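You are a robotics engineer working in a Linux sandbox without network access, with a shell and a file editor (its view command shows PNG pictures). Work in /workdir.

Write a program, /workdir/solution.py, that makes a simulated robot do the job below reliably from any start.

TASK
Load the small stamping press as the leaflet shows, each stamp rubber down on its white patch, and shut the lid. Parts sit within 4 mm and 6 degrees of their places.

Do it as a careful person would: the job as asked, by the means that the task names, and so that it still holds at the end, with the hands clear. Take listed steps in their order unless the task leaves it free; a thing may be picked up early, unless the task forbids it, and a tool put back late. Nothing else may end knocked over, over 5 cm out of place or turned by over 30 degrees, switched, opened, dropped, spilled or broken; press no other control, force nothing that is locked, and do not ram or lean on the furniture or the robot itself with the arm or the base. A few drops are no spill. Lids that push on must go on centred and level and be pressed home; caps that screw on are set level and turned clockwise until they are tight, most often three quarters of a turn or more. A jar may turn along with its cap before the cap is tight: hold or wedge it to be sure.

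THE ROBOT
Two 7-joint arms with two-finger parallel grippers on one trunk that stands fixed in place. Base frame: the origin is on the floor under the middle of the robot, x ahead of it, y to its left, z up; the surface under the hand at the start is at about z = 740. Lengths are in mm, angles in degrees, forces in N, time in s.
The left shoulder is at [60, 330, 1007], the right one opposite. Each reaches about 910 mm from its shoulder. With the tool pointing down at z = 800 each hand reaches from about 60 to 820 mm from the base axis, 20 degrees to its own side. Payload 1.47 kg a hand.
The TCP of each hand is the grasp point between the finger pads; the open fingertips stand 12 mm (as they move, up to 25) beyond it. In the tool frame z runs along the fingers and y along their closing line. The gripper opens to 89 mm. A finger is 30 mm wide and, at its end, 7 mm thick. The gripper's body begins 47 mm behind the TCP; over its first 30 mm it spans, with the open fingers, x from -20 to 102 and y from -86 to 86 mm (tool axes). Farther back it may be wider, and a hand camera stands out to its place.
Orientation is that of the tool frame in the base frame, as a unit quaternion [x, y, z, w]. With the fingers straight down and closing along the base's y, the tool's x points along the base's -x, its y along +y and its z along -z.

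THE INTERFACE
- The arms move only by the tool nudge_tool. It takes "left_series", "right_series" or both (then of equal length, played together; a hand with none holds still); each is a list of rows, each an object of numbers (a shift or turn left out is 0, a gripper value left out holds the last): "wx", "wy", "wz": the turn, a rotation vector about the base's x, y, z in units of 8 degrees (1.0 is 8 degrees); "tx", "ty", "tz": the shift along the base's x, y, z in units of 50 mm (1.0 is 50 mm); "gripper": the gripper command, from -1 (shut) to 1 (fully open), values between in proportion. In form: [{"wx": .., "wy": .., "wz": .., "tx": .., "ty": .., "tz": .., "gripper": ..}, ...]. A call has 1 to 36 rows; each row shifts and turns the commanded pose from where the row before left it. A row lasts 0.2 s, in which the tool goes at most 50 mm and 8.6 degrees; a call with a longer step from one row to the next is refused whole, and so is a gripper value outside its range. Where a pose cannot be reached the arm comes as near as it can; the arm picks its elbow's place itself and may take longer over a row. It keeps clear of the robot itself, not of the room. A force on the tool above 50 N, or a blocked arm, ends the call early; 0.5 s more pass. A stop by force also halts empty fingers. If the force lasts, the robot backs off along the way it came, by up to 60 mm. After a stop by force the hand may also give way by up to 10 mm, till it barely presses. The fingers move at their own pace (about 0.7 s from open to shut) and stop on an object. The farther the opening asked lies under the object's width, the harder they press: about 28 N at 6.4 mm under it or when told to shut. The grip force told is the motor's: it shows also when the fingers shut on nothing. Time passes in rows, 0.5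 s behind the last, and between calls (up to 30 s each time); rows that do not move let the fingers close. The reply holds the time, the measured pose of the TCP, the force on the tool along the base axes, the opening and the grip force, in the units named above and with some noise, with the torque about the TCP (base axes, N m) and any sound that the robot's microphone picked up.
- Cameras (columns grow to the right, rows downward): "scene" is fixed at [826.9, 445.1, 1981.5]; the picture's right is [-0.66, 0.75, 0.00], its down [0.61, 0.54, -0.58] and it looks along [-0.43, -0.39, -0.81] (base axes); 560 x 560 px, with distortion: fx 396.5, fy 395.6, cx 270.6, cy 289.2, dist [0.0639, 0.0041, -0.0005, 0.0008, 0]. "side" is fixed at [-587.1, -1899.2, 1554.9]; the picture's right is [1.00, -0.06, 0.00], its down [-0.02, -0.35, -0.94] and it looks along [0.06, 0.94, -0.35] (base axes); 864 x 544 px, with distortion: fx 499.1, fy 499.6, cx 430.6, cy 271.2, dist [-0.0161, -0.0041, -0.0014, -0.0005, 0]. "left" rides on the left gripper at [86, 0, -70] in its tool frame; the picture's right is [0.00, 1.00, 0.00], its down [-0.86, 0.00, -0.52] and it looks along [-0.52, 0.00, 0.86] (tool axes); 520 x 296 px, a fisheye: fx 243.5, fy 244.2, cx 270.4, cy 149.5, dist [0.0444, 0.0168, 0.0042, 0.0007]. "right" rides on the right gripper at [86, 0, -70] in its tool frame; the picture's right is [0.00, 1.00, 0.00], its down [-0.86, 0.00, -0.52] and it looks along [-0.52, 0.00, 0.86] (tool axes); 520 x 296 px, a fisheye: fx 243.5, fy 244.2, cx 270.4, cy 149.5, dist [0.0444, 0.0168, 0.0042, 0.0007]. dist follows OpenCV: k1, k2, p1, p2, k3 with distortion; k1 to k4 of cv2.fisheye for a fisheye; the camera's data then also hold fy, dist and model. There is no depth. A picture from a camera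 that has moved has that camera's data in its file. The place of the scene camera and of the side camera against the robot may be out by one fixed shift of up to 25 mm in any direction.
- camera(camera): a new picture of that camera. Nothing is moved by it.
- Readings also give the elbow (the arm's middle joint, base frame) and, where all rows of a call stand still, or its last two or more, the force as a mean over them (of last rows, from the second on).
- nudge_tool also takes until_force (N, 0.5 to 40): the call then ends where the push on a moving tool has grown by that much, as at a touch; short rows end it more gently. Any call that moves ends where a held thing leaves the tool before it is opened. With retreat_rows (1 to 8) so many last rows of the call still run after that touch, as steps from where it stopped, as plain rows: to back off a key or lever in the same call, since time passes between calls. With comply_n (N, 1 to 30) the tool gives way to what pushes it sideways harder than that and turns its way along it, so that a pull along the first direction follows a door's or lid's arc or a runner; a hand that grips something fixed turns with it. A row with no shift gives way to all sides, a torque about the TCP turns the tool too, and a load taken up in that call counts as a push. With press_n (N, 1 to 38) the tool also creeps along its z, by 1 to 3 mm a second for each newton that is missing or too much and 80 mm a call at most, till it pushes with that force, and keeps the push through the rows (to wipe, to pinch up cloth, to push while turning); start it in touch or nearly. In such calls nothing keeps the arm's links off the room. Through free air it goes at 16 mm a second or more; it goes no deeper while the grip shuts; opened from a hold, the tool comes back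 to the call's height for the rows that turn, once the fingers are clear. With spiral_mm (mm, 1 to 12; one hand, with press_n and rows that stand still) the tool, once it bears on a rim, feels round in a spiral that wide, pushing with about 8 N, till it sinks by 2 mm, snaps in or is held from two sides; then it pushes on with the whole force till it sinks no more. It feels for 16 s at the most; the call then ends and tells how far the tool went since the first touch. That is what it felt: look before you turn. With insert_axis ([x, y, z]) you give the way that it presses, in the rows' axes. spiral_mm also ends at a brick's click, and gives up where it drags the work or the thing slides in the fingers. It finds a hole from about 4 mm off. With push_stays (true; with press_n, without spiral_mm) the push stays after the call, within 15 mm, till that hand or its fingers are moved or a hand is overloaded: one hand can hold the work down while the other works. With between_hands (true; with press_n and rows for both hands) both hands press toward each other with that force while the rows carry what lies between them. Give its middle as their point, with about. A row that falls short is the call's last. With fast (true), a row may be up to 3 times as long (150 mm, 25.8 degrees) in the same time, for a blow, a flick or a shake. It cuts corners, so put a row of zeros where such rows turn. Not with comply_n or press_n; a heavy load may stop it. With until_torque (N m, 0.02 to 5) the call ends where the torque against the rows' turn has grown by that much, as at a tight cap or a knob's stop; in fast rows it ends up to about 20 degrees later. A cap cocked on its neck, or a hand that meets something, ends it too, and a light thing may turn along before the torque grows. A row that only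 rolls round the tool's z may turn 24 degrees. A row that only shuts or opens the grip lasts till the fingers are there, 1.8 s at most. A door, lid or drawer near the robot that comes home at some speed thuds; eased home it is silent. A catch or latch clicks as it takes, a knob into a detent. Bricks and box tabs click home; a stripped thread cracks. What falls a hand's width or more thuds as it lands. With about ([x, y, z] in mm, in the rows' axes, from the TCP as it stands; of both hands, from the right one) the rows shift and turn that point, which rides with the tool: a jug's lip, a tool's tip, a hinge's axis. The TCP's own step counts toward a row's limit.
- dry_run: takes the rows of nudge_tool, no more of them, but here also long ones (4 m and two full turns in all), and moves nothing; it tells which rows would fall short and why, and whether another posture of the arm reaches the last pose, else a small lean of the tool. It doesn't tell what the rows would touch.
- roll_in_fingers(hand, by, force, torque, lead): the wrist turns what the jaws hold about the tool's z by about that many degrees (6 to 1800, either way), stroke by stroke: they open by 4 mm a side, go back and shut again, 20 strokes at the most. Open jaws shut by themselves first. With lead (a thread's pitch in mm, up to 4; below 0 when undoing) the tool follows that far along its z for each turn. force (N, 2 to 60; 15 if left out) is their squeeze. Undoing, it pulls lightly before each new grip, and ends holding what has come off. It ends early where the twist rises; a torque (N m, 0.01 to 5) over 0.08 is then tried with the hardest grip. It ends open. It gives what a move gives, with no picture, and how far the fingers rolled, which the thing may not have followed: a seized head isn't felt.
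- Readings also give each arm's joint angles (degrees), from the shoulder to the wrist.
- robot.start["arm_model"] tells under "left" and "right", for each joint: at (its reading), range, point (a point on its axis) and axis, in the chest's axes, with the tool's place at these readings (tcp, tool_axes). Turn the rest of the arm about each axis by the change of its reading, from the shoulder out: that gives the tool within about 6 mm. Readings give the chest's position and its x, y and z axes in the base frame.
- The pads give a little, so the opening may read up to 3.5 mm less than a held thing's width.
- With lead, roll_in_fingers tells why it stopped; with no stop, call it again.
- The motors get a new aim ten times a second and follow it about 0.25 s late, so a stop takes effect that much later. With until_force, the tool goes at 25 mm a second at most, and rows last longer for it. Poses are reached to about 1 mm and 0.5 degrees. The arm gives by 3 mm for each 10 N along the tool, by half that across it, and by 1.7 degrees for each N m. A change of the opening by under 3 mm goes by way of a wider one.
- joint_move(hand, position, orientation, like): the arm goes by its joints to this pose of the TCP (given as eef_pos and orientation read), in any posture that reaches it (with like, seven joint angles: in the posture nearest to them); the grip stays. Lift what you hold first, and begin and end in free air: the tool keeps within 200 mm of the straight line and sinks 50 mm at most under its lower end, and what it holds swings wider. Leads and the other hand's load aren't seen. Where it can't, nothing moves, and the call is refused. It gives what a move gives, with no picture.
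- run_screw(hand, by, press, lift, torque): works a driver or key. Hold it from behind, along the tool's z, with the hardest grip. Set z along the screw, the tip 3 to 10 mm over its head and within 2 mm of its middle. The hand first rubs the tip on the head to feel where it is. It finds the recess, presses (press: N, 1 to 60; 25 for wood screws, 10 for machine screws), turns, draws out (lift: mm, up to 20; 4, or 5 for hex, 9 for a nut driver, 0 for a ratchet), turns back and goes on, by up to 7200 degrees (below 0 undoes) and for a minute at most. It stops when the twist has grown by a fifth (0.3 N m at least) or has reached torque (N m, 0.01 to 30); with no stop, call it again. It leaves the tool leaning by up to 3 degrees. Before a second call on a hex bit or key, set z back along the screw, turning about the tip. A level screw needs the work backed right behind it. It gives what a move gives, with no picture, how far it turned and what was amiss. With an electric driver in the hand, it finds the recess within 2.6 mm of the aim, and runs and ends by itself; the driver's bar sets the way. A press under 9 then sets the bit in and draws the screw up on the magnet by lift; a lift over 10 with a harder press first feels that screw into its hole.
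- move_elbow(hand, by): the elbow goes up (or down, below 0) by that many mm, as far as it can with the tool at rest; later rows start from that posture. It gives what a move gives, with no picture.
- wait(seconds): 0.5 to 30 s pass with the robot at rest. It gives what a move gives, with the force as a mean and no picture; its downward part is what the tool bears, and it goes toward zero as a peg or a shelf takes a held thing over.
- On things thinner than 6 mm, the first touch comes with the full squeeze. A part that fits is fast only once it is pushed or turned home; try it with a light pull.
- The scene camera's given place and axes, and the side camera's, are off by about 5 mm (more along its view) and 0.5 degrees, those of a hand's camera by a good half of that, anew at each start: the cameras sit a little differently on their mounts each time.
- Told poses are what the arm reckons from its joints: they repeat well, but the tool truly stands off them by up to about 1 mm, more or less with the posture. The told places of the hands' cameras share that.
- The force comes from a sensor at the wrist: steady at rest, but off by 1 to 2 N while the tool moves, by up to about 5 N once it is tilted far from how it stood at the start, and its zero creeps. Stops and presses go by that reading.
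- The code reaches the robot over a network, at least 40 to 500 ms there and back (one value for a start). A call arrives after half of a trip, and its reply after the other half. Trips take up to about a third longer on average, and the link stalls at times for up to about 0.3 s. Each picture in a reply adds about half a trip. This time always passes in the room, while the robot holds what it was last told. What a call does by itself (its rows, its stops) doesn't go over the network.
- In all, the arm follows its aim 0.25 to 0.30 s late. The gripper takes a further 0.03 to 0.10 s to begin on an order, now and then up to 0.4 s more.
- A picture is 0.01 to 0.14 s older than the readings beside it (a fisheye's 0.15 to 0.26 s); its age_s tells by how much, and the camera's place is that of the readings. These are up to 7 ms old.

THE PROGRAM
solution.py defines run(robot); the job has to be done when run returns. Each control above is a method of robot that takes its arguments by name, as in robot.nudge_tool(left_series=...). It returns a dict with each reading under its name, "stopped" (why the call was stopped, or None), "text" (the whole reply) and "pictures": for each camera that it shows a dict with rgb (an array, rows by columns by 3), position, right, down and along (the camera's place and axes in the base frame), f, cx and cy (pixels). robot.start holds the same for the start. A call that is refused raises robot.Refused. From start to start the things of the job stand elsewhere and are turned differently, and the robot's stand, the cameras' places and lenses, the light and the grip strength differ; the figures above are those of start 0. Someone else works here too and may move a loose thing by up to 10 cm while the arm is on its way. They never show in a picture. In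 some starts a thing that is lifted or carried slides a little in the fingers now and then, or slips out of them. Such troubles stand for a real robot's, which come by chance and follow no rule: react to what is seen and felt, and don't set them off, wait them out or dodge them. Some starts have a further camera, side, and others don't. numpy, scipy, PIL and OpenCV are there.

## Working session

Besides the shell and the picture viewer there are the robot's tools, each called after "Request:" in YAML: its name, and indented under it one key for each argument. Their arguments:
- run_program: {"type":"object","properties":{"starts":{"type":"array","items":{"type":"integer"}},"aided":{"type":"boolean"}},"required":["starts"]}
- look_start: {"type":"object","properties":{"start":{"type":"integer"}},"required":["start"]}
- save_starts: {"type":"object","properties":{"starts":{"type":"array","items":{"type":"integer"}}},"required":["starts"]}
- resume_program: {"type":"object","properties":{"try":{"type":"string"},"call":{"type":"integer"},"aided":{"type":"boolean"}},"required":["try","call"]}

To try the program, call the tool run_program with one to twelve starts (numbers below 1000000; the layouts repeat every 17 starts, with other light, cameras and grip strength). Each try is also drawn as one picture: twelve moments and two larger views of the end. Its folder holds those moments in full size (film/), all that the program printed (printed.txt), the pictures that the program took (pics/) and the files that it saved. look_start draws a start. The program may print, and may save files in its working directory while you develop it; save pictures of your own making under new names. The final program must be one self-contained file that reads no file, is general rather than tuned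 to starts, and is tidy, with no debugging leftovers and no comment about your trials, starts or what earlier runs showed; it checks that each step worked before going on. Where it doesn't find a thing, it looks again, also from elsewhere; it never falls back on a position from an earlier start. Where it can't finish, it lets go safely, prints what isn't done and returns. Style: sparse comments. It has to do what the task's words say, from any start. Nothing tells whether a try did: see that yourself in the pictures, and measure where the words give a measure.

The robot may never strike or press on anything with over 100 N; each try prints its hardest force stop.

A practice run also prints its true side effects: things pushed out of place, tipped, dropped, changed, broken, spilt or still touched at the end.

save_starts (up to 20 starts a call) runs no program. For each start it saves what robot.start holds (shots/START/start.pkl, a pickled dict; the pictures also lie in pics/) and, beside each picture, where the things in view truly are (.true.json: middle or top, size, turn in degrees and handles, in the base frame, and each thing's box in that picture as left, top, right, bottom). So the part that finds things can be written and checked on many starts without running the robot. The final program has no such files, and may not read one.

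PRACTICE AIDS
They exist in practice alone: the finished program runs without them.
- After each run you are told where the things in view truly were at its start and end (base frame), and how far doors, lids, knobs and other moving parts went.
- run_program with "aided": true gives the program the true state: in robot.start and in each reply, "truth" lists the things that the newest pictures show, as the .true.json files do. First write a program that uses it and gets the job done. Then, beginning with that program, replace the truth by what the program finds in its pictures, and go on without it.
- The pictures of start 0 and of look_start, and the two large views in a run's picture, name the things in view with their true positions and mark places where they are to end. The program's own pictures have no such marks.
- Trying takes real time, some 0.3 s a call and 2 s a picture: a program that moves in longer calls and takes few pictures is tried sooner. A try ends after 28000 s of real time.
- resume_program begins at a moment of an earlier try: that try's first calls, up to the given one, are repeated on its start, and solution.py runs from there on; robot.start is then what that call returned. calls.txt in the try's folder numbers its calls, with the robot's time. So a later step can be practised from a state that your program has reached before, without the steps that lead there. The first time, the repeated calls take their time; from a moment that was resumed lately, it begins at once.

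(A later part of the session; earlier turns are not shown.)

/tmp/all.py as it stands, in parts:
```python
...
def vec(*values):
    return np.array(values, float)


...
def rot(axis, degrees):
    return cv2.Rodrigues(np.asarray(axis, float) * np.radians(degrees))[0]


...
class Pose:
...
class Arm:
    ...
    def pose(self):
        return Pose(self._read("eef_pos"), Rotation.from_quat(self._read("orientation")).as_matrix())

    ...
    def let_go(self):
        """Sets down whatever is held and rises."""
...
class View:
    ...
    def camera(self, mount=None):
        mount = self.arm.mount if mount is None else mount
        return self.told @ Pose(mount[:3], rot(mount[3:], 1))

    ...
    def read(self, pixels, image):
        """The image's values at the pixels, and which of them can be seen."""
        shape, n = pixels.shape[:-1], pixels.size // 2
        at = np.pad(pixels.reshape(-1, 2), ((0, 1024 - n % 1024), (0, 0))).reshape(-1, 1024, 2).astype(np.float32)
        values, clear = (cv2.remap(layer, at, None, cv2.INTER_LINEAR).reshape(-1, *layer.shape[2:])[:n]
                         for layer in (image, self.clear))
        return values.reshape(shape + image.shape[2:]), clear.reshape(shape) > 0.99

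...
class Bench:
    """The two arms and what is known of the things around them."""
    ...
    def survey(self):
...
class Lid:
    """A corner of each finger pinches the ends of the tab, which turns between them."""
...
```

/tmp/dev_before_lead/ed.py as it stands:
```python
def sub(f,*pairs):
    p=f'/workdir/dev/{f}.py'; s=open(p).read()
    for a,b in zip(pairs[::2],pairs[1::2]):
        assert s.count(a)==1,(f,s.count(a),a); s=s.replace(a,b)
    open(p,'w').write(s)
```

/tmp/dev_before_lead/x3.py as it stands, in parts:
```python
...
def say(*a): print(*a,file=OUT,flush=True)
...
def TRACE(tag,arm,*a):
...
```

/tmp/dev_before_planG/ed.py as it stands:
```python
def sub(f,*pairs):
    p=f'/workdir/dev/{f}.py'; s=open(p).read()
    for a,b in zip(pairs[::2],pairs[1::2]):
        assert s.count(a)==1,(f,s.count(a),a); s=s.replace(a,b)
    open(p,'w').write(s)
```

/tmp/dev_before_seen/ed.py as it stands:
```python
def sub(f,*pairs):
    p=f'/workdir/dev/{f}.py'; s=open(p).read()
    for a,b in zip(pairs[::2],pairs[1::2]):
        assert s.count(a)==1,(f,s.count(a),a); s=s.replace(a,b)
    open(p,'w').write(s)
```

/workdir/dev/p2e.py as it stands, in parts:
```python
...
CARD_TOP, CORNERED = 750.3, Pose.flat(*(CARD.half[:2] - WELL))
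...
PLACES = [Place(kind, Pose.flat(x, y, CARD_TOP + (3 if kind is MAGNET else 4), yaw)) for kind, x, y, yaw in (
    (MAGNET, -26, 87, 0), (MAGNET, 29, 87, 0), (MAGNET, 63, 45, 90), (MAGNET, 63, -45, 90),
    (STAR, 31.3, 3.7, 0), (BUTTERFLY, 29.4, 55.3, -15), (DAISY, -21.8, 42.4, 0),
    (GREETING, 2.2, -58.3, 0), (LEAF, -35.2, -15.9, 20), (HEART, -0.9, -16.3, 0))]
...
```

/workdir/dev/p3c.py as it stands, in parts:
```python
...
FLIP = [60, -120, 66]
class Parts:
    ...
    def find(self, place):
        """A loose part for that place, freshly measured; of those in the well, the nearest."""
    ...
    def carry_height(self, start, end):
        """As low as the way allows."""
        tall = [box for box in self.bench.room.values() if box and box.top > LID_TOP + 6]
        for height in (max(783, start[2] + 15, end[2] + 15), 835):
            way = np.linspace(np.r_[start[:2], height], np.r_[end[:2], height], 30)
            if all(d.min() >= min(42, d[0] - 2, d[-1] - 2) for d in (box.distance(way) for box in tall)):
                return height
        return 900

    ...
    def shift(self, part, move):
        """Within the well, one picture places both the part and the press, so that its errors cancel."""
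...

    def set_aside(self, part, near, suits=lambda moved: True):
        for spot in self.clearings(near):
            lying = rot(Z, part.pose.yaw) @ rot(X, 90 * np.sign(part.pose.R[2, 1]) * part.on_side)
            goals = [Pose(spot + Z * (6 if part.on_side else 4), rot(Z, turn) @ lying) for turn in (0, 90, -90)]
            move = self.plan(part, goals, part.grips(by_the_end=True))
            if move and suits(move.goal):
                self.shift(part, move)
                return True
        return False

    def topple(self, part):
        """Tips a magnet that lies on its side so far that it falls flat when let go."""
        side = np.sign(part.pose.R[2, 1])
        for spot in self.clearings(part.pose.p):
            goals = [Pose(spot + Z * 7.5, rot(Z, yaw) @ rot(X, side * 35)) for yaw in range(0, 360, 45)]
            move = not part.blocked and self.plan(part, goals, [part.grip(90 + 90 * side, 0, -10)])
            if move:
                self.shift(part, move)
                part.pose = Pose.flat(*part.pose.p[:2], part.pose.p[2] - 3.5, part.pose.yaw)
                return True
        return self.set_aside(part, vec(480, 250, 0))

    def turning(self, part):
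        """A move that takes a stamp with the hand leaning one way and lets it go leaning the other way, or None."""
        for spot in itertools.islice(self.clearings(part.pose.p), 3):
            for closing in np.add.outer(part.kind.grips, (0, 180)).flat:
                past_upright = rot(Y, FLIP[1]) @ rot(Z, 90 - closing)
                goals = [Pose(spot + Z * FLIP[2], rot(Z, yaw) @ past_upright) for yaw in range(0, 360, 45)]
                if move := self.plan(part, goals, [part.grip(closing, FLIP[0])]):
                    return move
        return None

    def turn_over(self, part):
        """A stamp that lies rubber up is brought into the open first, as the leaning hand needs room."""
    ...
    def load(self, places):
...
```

```bash
cd /workdir && cat > dev/x_flip.py <<'E'

import time
WAYS=[[60,-120,66],[-40,120,72],[62,-113,50]]
def _run(robot):
    b=Bench(robot); TRACE('start',b); b.survey(); b.card=CORNERED; P=Parts(b,Lid(b))
    rng=np.random.default_rng(int(abs(b.left.chain.at).sum()*10+b.press.p[0]*100)); res=[]
    def true(kind):
        t=[t for t in robot.camera(camera='scene')['truth'] if kind.name.split()[1]+' rubber' in t['name']]
        return t[0] if t else None
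    for k in rng.permutation(6)[:NK]:
        place=PLACES[4+k]; kind=place.kind; n=0
        for _ in range(3*NF):
            try:
                part=P.find(place); t=true(kind)
                say('  FOUND',kind.name,part.upturned,part.pose.p,round(part.pose.yaw),'true',t and (t['centre'],t['yaw'],t['tilt']))
                if n==NF: break
                FLIP[:]=WAYS[w:=rng.integers(len(WAYS))]; before=t and t['tilt']; was=part.upturned
                if not was: part.kind.stamp=kind.sides[1]
                k0=part.kind; t0=time.time(); P.turn_over(part)
                if part.kind is not k0:
                    n+=1; t=true(kind); res.append(f"{kind.name[4:6]}{w}:{before}>{t and t['tilt']}"); say('  FLIP',res[-1],t and np.round(t['centre']-part.pose.p))
                else: say('  ASIDE',round(time.time()-t0))
            except Miss as e: say('  MISS',e)
            except Trouble as e: say('  TROUBLE',e); res.append('T'); b.left.let_go(); b.right.let_go(); break
    print(*res); robot.start['truth']=None
NK,NF=1,4
E
sh mk.sh dev/x3.py dev/x_flip.py
```

```text
(no output)
```

Request:
run_program:
  starts: [557,558,559]
  aided: true

```text
start 557: the program ran to its end; ended at 418 s after 252 calls; force stops 0; side effects: none; picture: runs/112_start557/film.png
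truly, at the start (base frame, mm): small stamping press middle [589.0, -37.0, 749.0], turned 122.0 degrees; daisy rubber stamp middle [695.0, 362.0, 752.0], turned 90.0 degrees; butterfly rubber stamp middle [695.0, 298.0, 752.0], turned 90.0 degrees; star rubber stamp middle [696.0, 234.0, 752.0], turned 90.0 degrees; leaf rubber stamp middle [628.0, 370.0, 752.0], turned 90.0 degrees; heart rubber stamp middle [627.0, 322.0, 752.0], turned 90.0 degrees; greeting rubber stamp middle [628.0, 248.0, 752.0], turned 90.0 degrees; teal magnet middle [706.0, 423.0, 746.0], turned -171.0 degrees; teal magnet middle [385.0, 242.0, 744.0], turned -19.0 degrees; teal magnet middle [475.0, 304.0, 744.0], turned -86.0 degrees; teal magnet middle [606.0, 445.0, 744.0], turned 50.0 degrees; lilac card panel middle [646.0, -293.0, 803.0], turned -102.0 degrees; magnetic grid sheet middle [637.0, -332.0, 820.0], turned -102.0 degrees; thick foam pad middle [629.0, -372.0, 820.0], turned 78.0 degrees; small press lid middle [488.0, 124.0, 760.0], turned to 178.0 degrees (shut 0.0, open 178.0); stamp board middle [610.0, 300.0, 744.0], turned -90.0 degrees
truly, at the end (base frame, mm): small stamping press middle [589.0, -37.0, 749.0], turned 122.0 degrees; daisy rubber stamp middle [374.0, 410.0, 744.0], turned -4.0 degrees; butterfly rubber stamp middle [695.0, 298.0, 752.0], turned 90.0 degrees; star rubber stamp middle [696.0, 234.0, 752.0], turned 90.0 degrees; leaf rubber stamp middle [628.0, 370.0, 752.0], turned 90.0 degrees; heart rubber stamp middle [627.0, 322.0, 752.0], turned 90.0 degrees; greeting rubber stamp middle [628.0, 248.0, 752.0], turned 90.0 degrees; teal magnet middle [706.0, 423.0, 746.0], turned -171.0 degrees; teal magnet middle [385.0, 242.0, 744.0],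 turned -19.0 degrees; teal magnet middle [475.0, 304.0, 744.0], turned -86.0 degrees; teal magnet middle [606.0, 445.0, 744.0], turned 50.0 degrees; lilac card panel middle [646.0, -293.0, 803.0], turned -102.0 degrees; magnetic grid sheet middle [637.0, -332.0, 820.0], turned -102.0 degrees; thick foam pad middle [629.0, -372.0, 820.0], turned 78.0 degrees; stamp board middle [610.0, 300.0, 744.0], turned -90.0 degrees; small press lid middle [488.0, 124.0, 760.0], turned to 178.0 degrees (shut 0.0, open 178.0)
truly, parts that move: small press lid turns from 0 (shut) to 178 (open) degrees: 178 at the start, 178 to 178 on the way, 178 at the end
da2:180>180 da2:180>0 da1:0>180 da1:180>180

start 558: the program ran to its end; ended at 478 s after 294 calls; force stops 0; side effects: none; picture: runs/112_start558/film.png
truly, at the start (base frame, mm): small stamping press middle [517.0, -57.0, 749.0], turned 106.0 degrees; daisy rubber stamp middle [695.0, 362.0, 752.0], turned 90.0 degrees; butterfly rubber stamp middle [695.0, 298.0, 752.0], turned 90.0 degrees; star rubber stamp middle [697.0, 234.0, 752.0], turned 90.0 degrees; leaf rubber stamp middle [628.0, 370.0, 752.0], turned 90.0 degrees; heart rubber stamp middle [628.0, 322.0, 752.0], turned 90.0 degrees; greeting rubber stamp middle [628.0, 248.0, 752.0], turned 90.0 degrees; teal magnet middle [432.0, 222.0, 744.0], turned 161.0 degrees; teal magnet middle [757.0, 315.0, 744.0], turned -126.0 degrees; teal magnet middle [552.0, 287.0, 752.0], turned -168.0 degrees; teal magnet middle [489.0, 284.0, 752.0], turned 50.0 degrees; lilac card panel middle [578.0, -277.0, 803.0], turned -90.0 degrees; magnetic grid sheet middle [578.0, -317.0, 820.0], turned -90.0 degrees; thick foam pad middle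 [578.0, -357.0, 820.0], turned 90.0 degrees; sheet holder middle [578.0, -317.0, 756.0], turned -90.0 degrees; small press lid middle [464.0, 125.0, 760.0], turned to 178.0 degrees (shut 0.0, open 178.0)
truly, at the end (base frame, mm): small stamping press middle [517.0, -57.0, 749.0], turned 106.0 degrees; daisy rubber stamp middle [695.0, 362.0, 752.0], turned 90.0 degrees; butterfly rubber stamp middle [695.0, 298.0, 752.0], turned 90.0 degrees; star rubber stamp middle [697.0, 234.0, 752.0], turned 90.0 degrees; leaf rubber stamp middle [390.0, 398.0, 744.0], turned -5.0 degrees; heart rubber stamp middle [627.0, 322.0, 752.0], turned 90.0 degrees; greeting rubber stamp middle [628.0, 248.0, 752.0], turned 90.0 degrees; teal magnet middle [432.0, 222.0, 744.0], turned 161.0 degrees; teal magnet middle [757.0, 315.0, 744.0], turned -126.0 degrees; teal magnet middle [552.0, 287.0, 752.0], turned -168.0 degrees; teal magnet middle [489.0, 284.0, 752.0], turned 50.0 degrees; lilac card panel middle [578.0, -277.0, 803.0], turned -90.0 degrees; magnetic grid sheet middle [578.0, -317.0, 820.0], turned -90.0 degrees; thick foam pad middle [578.0, -357.0, 820.0], turned 90.0 degrees; small press lid middle [464.0, 125.0, 760.0], turned to 178.0 degrees (shut 0.0, open 178.0); stamp board middle [610.0, 300.0, 744.0], turned -90.0 degrees
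truly, parts that move: small press lid turns from 0 (shut) to 178 (open) degrees: 178 at the start, 178 to 178 on the way, 178 at the end
le1:180>0 le0:0>0 le2:0>0 le1:0>0

start 559: the program ran to its end; ended at 385 s after 179 calls; force stops 0; side effects: none; picture: runs/112_start559/film.png
truly, at the start (base frame, mm): small stamping press middle [562.0, -157.0, 749.0], turned 82.0 degrees; daisy rubber stamp middle [695.0, 262.0, 752.0], turned 90.0 degrees; butterfly rubber stamp middle [695.0, 198.0, 752.0], turned 90.0 degrees; star rubber stamp middle [696.0, 134.0, 752.0], turned 90.0 degrees; leaf rubber stamp middle [628.0, 270.0, 752.0], turned 90.0 degrees; heart rubber stamp middle [627.0, 222.0, 752.0], turned 90.0 degrees; greeting rubber stamp middle [628.0, 148.0, 752.0], turned 90.0 degrees; teal magnet middle [801.0, 213.0, 744.0], turned -4.0 degrees; teal magnet middle [538.0, 250.0, 752.0], turned -36.0 degrees; teal magnet middle [698.0, 320.0, 749.0], turned -60.0 degrees; teal magnet middle [467.0, 241.0, 746.0], turned -100.0 degrees; lilac card panel middle [596.0, -393.0, 803.0], turned -81.0 degrees; magnetic grid sheet middle [602.0, -433.0, 820.0], turned -81.0 degrees; thick foam pad middle [608.0, -472.0, 820.0], turned 99.0 degrees; small press lid middle [589.0, 31.0, 760.0], turned to 178.0 degrees (shut 0.0, open 178.0); stamp board middle [610.0, 200.0, 744.0], turned -90.0 degrees
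truly, at the end (base frame, mm): small stamping press middle [562.0, -157.0, 749.0], turned 82.0 degrees; daisy rubber stamp middle [695.0, 262.0, 752.0], turned 90.0 degrees; butterfly rubber stamp middle [695.0, 198.0, 752.0], turned 90.0 degrees; star rubber stamp middle [696.0, 134.0, 752.0], turned 90.0 degrees; leaf rubber stamp middle [385.0, 258.0, 750.0], turned -41.0 degrees; heart rubber stamp middle [627.0, 222.0, 752.0], turned 90.0 degrees; greeting rubber stamp middle [628.0, 148.0, 752.0], turned 90.0 degrees; teal magnet middle [801.0, 213.0, 744.0], turned -4.0 degrees; teal magnet middle [546.0, 181.0, 752.0], turned -36.0 degrees; teal magnet middle [698.0, 320.0, 749.0], turned -60.0 degrees; teal magnet middle [467.0, 241.0, 746.0], turned -100.0 degrees; lilac card panel middle [596.0, -393.0, 803.0], turned -81.0 degrees; magnetic grid sheet middle [602.0, -433.0, 820.0], turned -81.0 degrees; thick foam pad middle [608.0, -472.0, 820.0], turned 99.0 degrees; small press lid middle [589.0, 31.0, 760.0], turned to 178.0 degrees (shut 0.0, open 178.0); stamp board middle [610.0, 200.0, 744.0], turned -90.0 degrees
truly, parts that move: small press lid turns from 0 (shut) to 178 (open) degrees: 178 at the start, 178 to 178 on the way, 178 at the end
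le0:180>0 le2:0>90 T
```

```bash
cd /workdir && for d in runs/112_*; do echo $d; grep -E "^  |STOP|NOTE|REFUSED|down|put|lost" $d/trace.txt | cut -c1-170; done
```

```text
runs/112_start557
  FOUND the daisy stamp False [694.5 362.4 752.8] -90 true ([695.0, 362.0, 752.0], 90.0, 180)
126 down -2.1 40 49 0.00  l o48.8
142 put [ 0.2 -0.2 -1.1] [-0.1  0.3 -0.3]  l o40.0 |daisy  hand[ 0.7 -0.2 20.2] y90 t178
  ASIDE 14
  FOUND the daisy stamp False [415.7 290.  744.8] -90 true ([416.0, 290.0, 744.0], 90.0, 180)
170 down -1.2 40 47.9 5.2  r o48.3
190 put [ 0.1 -0.2  1. ] [-0.2  0.4  2.6]  r o40.0 |daisy  hand[-12.1  -0.1  23.3] y89 t67
  FLIP da2:180>180 [-0. 35.  0.]
  FOUND the daisy stamp False [409.8 395.9 744.9] -180 true ([410.0, 395.0, 744.0], 0.0, 180)
256 down -1.6 40 49 5.2  l o48.8
275 put [-0.8  0.3 -5.5] [ 0.  -0.4  0.2]  l o40.0 |daisy  hand[-13.2   0.3  22.4] y90 t67
  FLIP da2:180>0 [23.  3.  0.]
  FOUND the daisy stamp True [382.7 447.6 744. ] 76 true ([382.0, 448.0, 744.0], -83.0, 0)
301 down -0.92 40 49 3.3  l o48.8
321 put [-0.5  0.1 -4.9] [0.3 0.8 0.4]  l o39.7 |daisy  hand[13.4  0.4 21.7] y78 t120
  FLIP da1:0>180 [  2. -22.   0.]
  FOUND the daisy stamp False [446.7 458.6 744.9] 22 true ([446.0, 458.0, 744.0], 157.0, 180)
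350 down -1.8 40 49 3.3  l o48.8
371 put [ 0.2 -0.2 -4.5] [0.4 0.5 0.2]  l o40.0 |daisy  hand[12.  -0.4 21.2] y-61 t60
  FLIP da1:180>180 [-16. -90.   0.]
  FOUND the daisy stamp False [374.6 410.  745.2] 176 true ([374.0, 410.0, 744.0], -4.0, 180)
runs/112_start558
  FOUND the leaf stamp False [628.2 370.8 752.7] -90 true ([628.0, 370.0, 752.0], 90.0, 180)
116 down -1.2 19 28.0 0.00  l o27.5
133 put [ 0.  -0.1 -1.1] [0.  0.  0.3]  l o19.1 |leaf r hand[ 0.1  0.9 22.4] y-76 t180
  ASIDE 14
  FOUND the leaf stamp False [389.8 285.2 744.9] -90 true ([390.0, 284.0, 744.0], 90.0, 180)
158 down -1.3 19 28 3.3  l o28.4
178 put [-0.4 -0.6 -5.5] [0.1 0.3 1.8]  l o19.1 |leaf r hand[13.3 -0.3 23.6] y-83 t60
  FLIP le1:180>0 [ 4. 36.  0.]
  FOUND the leaf stamp True [384.  380.6 745. ] 36 true ([384.0, 380.0, 744.0], -143.0, 0)
245 down -1.2 19 28 5.0  l o27.5
263 NOTE nudge_tool the left forearm leant on something, up to 11 N
263 put [-0.2  0.1 -4.8] [-2.   2.6  0.2]  l o19.6 |leaf r hand[-12.5   0.2  23.8] y-83 t120
264 NOTE nudge_tool the left forearm leant on something, up to 12 N
265 NOTE nudge_tool the left forearm leant on something, up to 13 N
  FLIP le0:0>0 [17. 33.  0.]
  FOUND the leaf stamp True [346.9 389.  744.3] 15 true ([347.0, 388.0, 744.0], 16.0, 0)
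324 down -0.20 19 28 5.2  l o27.5
340 put [-0.2  0.  -4.9] [-1.3  1.3  1.1]  l o19.1 |leaf r hand[-13.    0.1  24.6] y-85 t113
  FLIP le2:0>0 [-21.   6.   0.]
  FOUND the leaf stamp True [279.5 356.1 744.7] 1 true ([279.0, 356.0, 744.0], -179.0, 0)
412 down -0.99 19 28 3.3  l o27.5
429 put [ 0.2 -0.5 -5.7] [ 1.3 -0.9  1.7]  l o19.1 |leaf r hand[13.1 -0.5 22.4] y-85 t119
  FLIP le1:0>0 [55. 19.  0.]
  FOUND the leaf stamp True [389.4 398.7 744.6] -5 true ([390.0, 398.0, 744.0], -5.0, 0)
runs/112_start559
  FOUND the leaf stamp False [627.9 270.9 753.4] -90 true ([628.0, 270.0, 752.0], 90.0, 180)
124 down -2.0 19 28.0 0.00  l o27.9
143 put [-0.2  0.4 -0.5] [0.1 0.4 0.4]  l o19.6 |leaf r hand[ 0.1 -0.5 23. ] y-77 t179
  ASIDE 15
  FOUND the leaf stamp False [405.6 250.8 744.5] -91 true ([406.0, 251.0, 744.0], 89.0, 180)
179 down -0.69 19 28 5.0  r o27.6
200 put [-0.1 -0.3 -5.4] [ 2.3 -0.5 -2.7]  r o19.2 |leaf r hand[-12.1  -0.3  23.7] y-84 t60
  FLIP le0:180>0 [19. -9.  0.]
  FOUND the leaf stamp True [413.5 301.2 745.5] -119 true ([414.0, 301.0, 744.0], 60.0, 0)
234 down -1.4 19 28 5.2  r o28.3
256 put [-0.1 -0.4 -5.3] [ 2.5  0.2 -2.2]  r o19.2 |leaf r hand[-12.9  -0.1  25.3] y-84 t113
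  FLIP le2:0>90 [15. -2.  6.]
  TROUBLE the lid is out of reach
```

```bash
cd /workdir && ls runs/112_start558/film; grep -E "^2[4-6][0-9] " runs/112_start558/trace.txt | cut -c1-160; grep -n " 26[0-5]\.[0-9] s" runs/112_start558/calls.txt
```

```text
00_0s.png
01_29s.png
02_55s.png
03_104s.png
04_133s.png
05_161s.png
06_192s.png
07_238s.png
08_281s.png
09_344s.png
10_420s.png
11_478s.png
245 down -1.2 19 28 5.0  l o27.5
246 held  l o19.6 |leaf r hand[-13.   -0.6  22.8] y77 t0
263 NOTE nudge_tool the left forearm leant on something, up to 11 N
263 put [-0.2  0.1 -4.8] [-2.   2.6  0.2]  l o19.6 |leaf r hand[-12.5   0.2  23.8] y-83 t120
263 release 0  l o19.6
264 NOTE nudge_tool the left forearm leant on something, up to 12 N
265 NOTE nudge_tool the left forearm leant on something, up to 13 N
157:157 262.6 s nudge_tool
158:158 263.6 s nudge_tool
159:159 265.0 s nudge_tool
```

View /workdir/runs/112_start558/film.png

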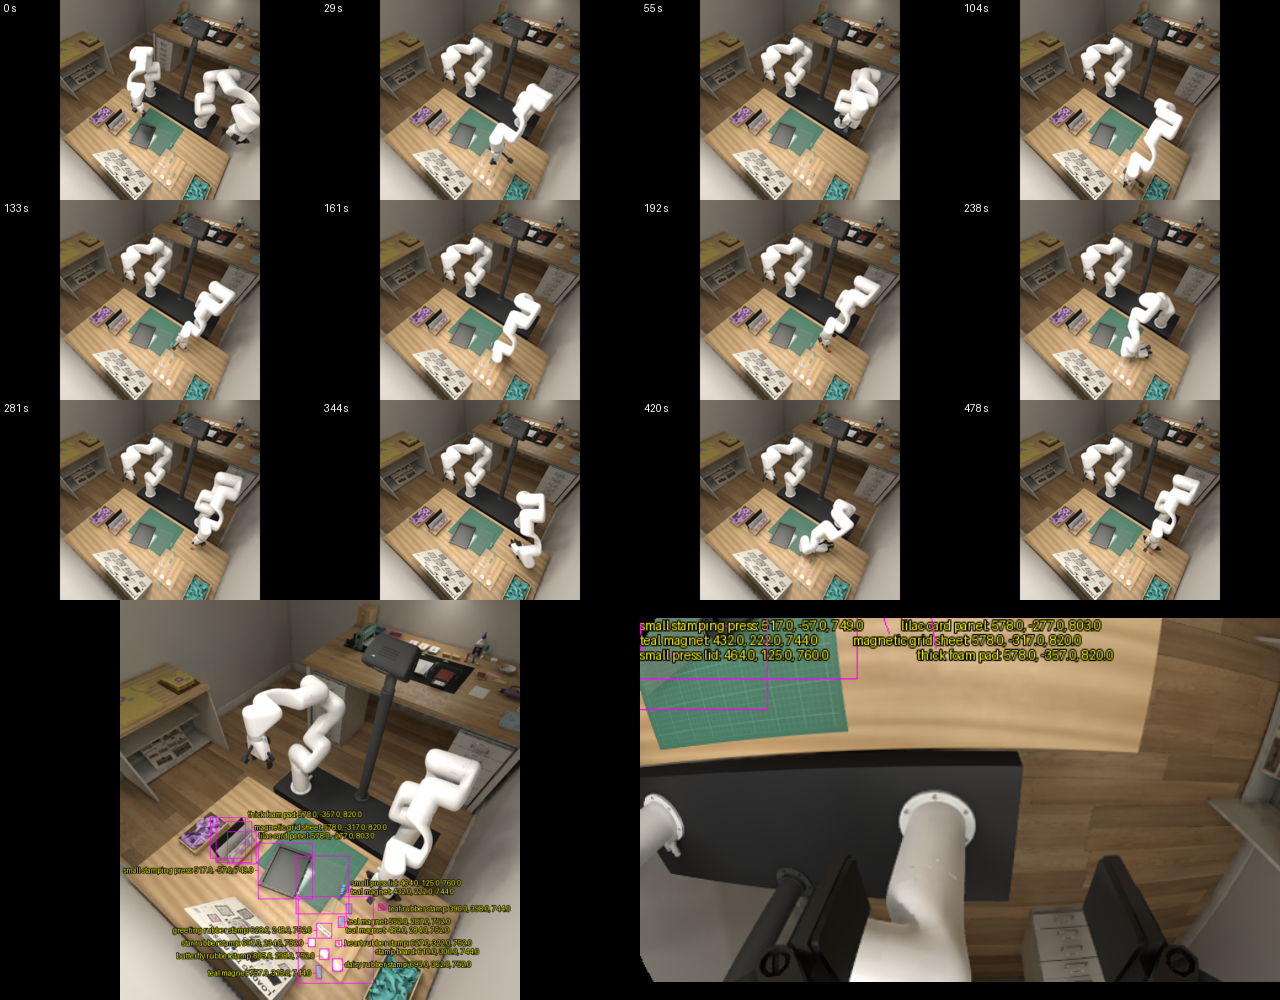

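```bash
cd /workdir && cat > /tmp/xp.py <<'E'

def run(robot):
    s=robot.start; print({k:s[k] for k in s if k.startswith('left_') }); print(s['text'][-300:])
E
sh mk.sh /tmp/xp.py; python3 - <<'E'
import pickle,glob
s=pickle.load(open(sorted(glob.glob('/workdir/shots/*/start.pkl'))[0],'rb')); m=s['arm_model']['left']; print(m['range'],m['point'],s['chest position'])
E
grep -n "^WRIST\|WRIST =" dev/p1.py
```

```text
[[-175.0, 175.0], [-116.0, 118.0], [-175.0, 175.0], [-3.0, 181.0], [-175.0, 175.0], [-95.0, 178.0], [-175.0, 175.0]] [[60.0, 330.0, 0.0], [60.0, 330.0, 0.0], [-3.1, 428.5, 268.6], [44.6, 413.9, 285.2], [368.0, 278.9, 264.3], [368.0, 278.9, 264.3], [436.4, 245.6, 167.3]] [-0.0, -0.1, 1006.8]
21:CAMERA_AT, WRIST = np.array([86.0, 0.0, -70.0]), np.array([0.0, 0.0, -247.0])
```

Request:
resume_program:
  try: "112_start558"
  call: 157

```text
start 558: the program ran to its end; ended at 263 s after 0 calls; force stops 0; side effects: wp leaf is still touched; picture: runs/113_start558/film.png
truly, at the start (base frame, mm): small stamping press middle [517.0, -57.0, 749.0], turned 106.0 degrees; daisy rubber stamp middle [695.0, 362.0, 752.0], turned 90.0 degrees; butterfly rubber stamp middle [695.0, 298.0, 752.0], turned 90.0 degrees; star rubber stamp middle [697.0, 234.0, 752.0], turned 90.0 degrees; leaf rubber stamp middle [628.0, 370.0, 752.0], turned 90.0 degrees; heart rubber stamp middle [628.0, 322.0, 752.0], turned 90.0 degrees; greeting rubber stamp middle [628.0, 248.0, 752.0], turned 90.0 degrees; teal magnet middle [432.0, 222.0, 744.0], turned 161.0 degrees; teal magnet middle [757.0, 315.0, 744.0], turned -126.0 degrees; teal magnet middle [552.0, 287.0, 752.0], turned -168.0 degrees; teal magnet middle [489.0, 284.0, 752.0], turned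 50.0 degrees; lilac card panel middle [578.0, -277.0, 803.0], turned -90.0 degrees; magnetic grid sheet middle [578.0, -317.0, 820.0], turned -90.0 degrees; thick foam pad middle [578.0, -357.0, 820.0], turned 90.0 degrees; sheet holder middle [578.0, -317.0, 756.0], turned -90.0 degrees; small press lid middle [464.0, 125.0, 760.0], turned to 178.0 degrees (shut 0.0, open 178.0)
truly, at the end (base frame, mm): small stamping press middle [517.0, -57.0, 749.0], turned 106.0 degrees; daisy rubber stamp middle [695.0, 362.0, 752.0], turned 90.0 degrees; butterfly rubber stamp middle [695.0, 298.0, 752.0], turned 90.0 degrees; star rubber stamp middle [697.0, 234.0, 752.0], turned 90.0 degrees; leaf rubber stamp middle [330.0, 356.0, 801.0], turned -173.0 degrees; heart rubber stamp middle [627.0, 322.0, 752.0], turned 90.0 degrees; greeting rubber stamp middle [628.0, 248.0, 752.0], turned 90.0 degrees; teal magnet middle [432.0, 222.0, 744.0], turned 161.0 degrees; teal magnet middle [757.0, 315.0, 744.0], turned -126.0 degrees; teal magnet middle [552.0, 287.0, 752.0], turned -168.0 degrees; teal magnet middle [489.0, 284.0, 752.0], turned 50.0 degrees; lilac card panel middle [578.0, -277.0, 803.0], turned -90.0 degrees; magnetic grid sheet middle [578.0, -317.0, 820.0], turned -90.0 degrees; thick foam pad middle [578.0, -357.0, 820.0], turned 90.0 degrees; small press lid middle [464.0, 125.0, 760.0], turned to 178.0 degrees (shut 0.0, open 178.0); stamp board middle [610.0, 300.0, 744.0], turned -90.0 degrees
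truly, parts that move: small press lid turns from 0 (shut) to 178 (open) degrees: 178 at the start, 178 to 178 on the way, 178 at the end
{'left_eef_pos': [329.8, 383.1, 801.8], 'left_orientation': [0.612, 0.613, -0.354, 0.354], 'left_ft_force': [-2.0, 2.6, 0.2], 'left_torque': [-0.15, -0.13, 0.26], 'left_opening': 19.6, 'left_gripper_force': 27.8, 'left_joint angles': [64.1, -46.4, -111.7, 143.5, 1.6, 61.2, 51.6], 'left_elbow': [6.0, 554.0, 1195.1]}
3.0, -0.4, 138.8, -0.4, 94.3, -16.2]
right_elbow: [-135.0, -275.0, 1225.0]
left joints allow a turn about the tool's z of: [270.0, -150.0]
the left forearm leant on something, up to 11 N
chest position: [0.0, -0.3, 1007.0]
chest axes: [[1.0, 0.0, 0.0001], [0.0, 1.0, 0.0004], [-0.0001, -0.0004, 1.0]]
```

View /workdir/runs/113_start558/film.png

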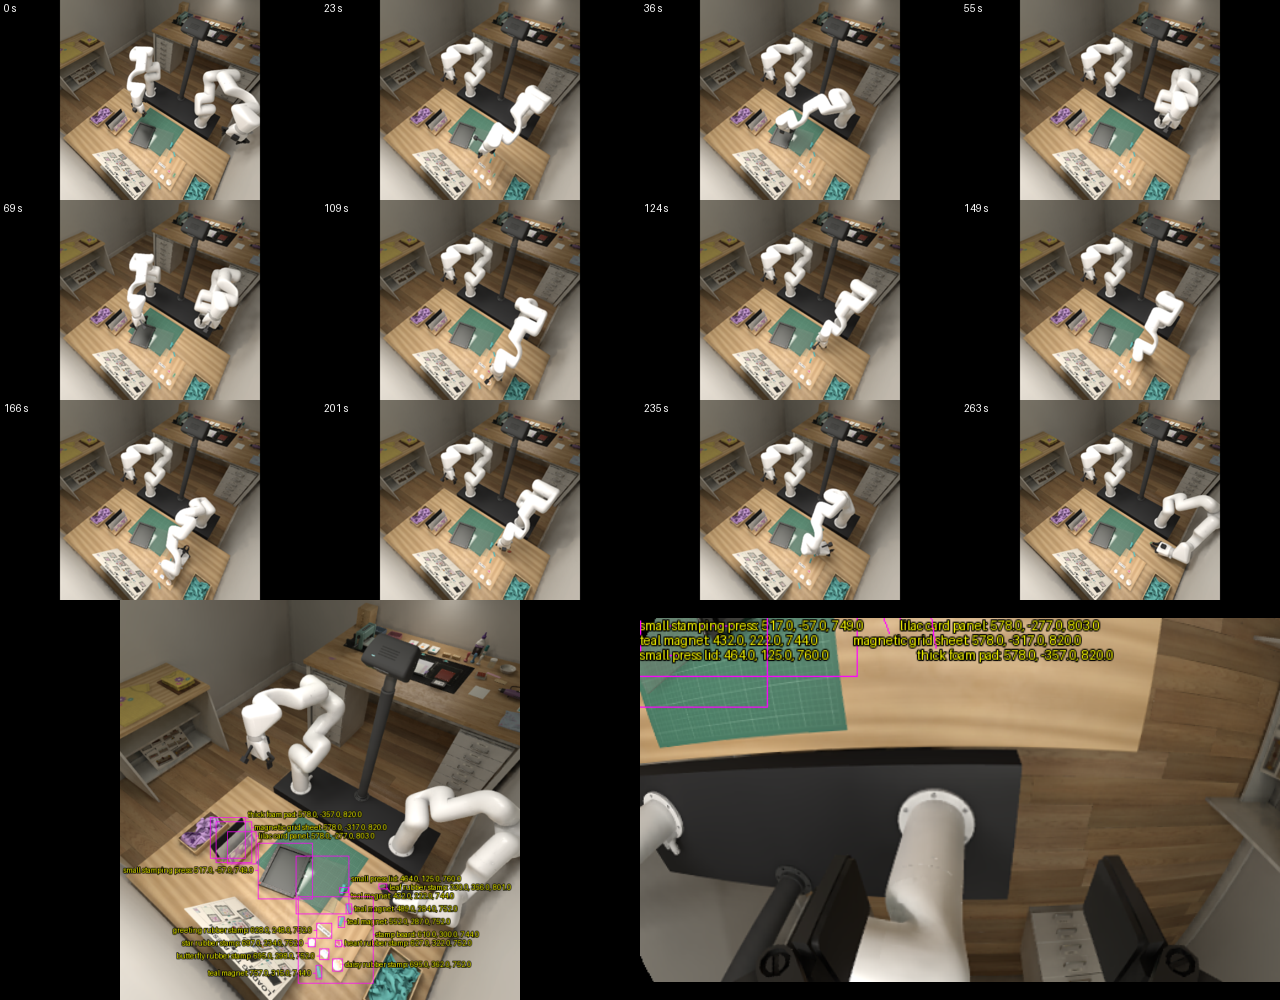

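```bash
cd /workdir && cat > /tmp/ed5.py <<'E'
exec(open('dev/ed.py').read())
sub('p3c','''                past_upright = rot(Y, FLIP[1]) @ rot(Z, 90 - closing)
                goals = [Pose(spot + Z * FLIP[2], rot(Z, yaw) @ past_upright) for yaw in range(0, 360, 45)]
''','''                past_upright = rot(Z, part.pose.yaw + closing + 90) @ rot(Y, FLIP[1]) @ rot(Z, 90 - closing)
                goals = [Pose(spot + Z * FLIP[2], rot(Z, turn) @ past_upright) for turn in (-10, 10, -40, 40)]
''')
sub('p3c','''            return self.set_aside(part, vec(480, 250, 0))
        self.shift(part, move)''','''            return self.set_aside(part, vec(480, 250, 0), turns=(50,))
        self.shift(part, move)''')
sub('p3c','suits=lambda moved: True):','suits=lambda moved: True, turns=(0, 90, -90)):')
sub('p3c','rot(Z, turn) @ lying) for turn in (0, 90, -90)]','rot(Z, turn) @ lying) for turn in turns]')
sub('p3c','(max(783, start[2] + 15, end[2] + 15), 835)','(max(783, start[2] + 15, end[2] + 25), 835)')
E
python3 /tmp/ed5.py; sed -i 's/^WAYS=.*/WAYS=[[63,-110,31],[-42,110,37],[63,-115,42]]/; s/^NK,NF=.*/NK,NF=2,4/' dev/x_flip.py; sh mk.sh dev/x3.py dev/x_flip.py
```

```text
(no output)
```

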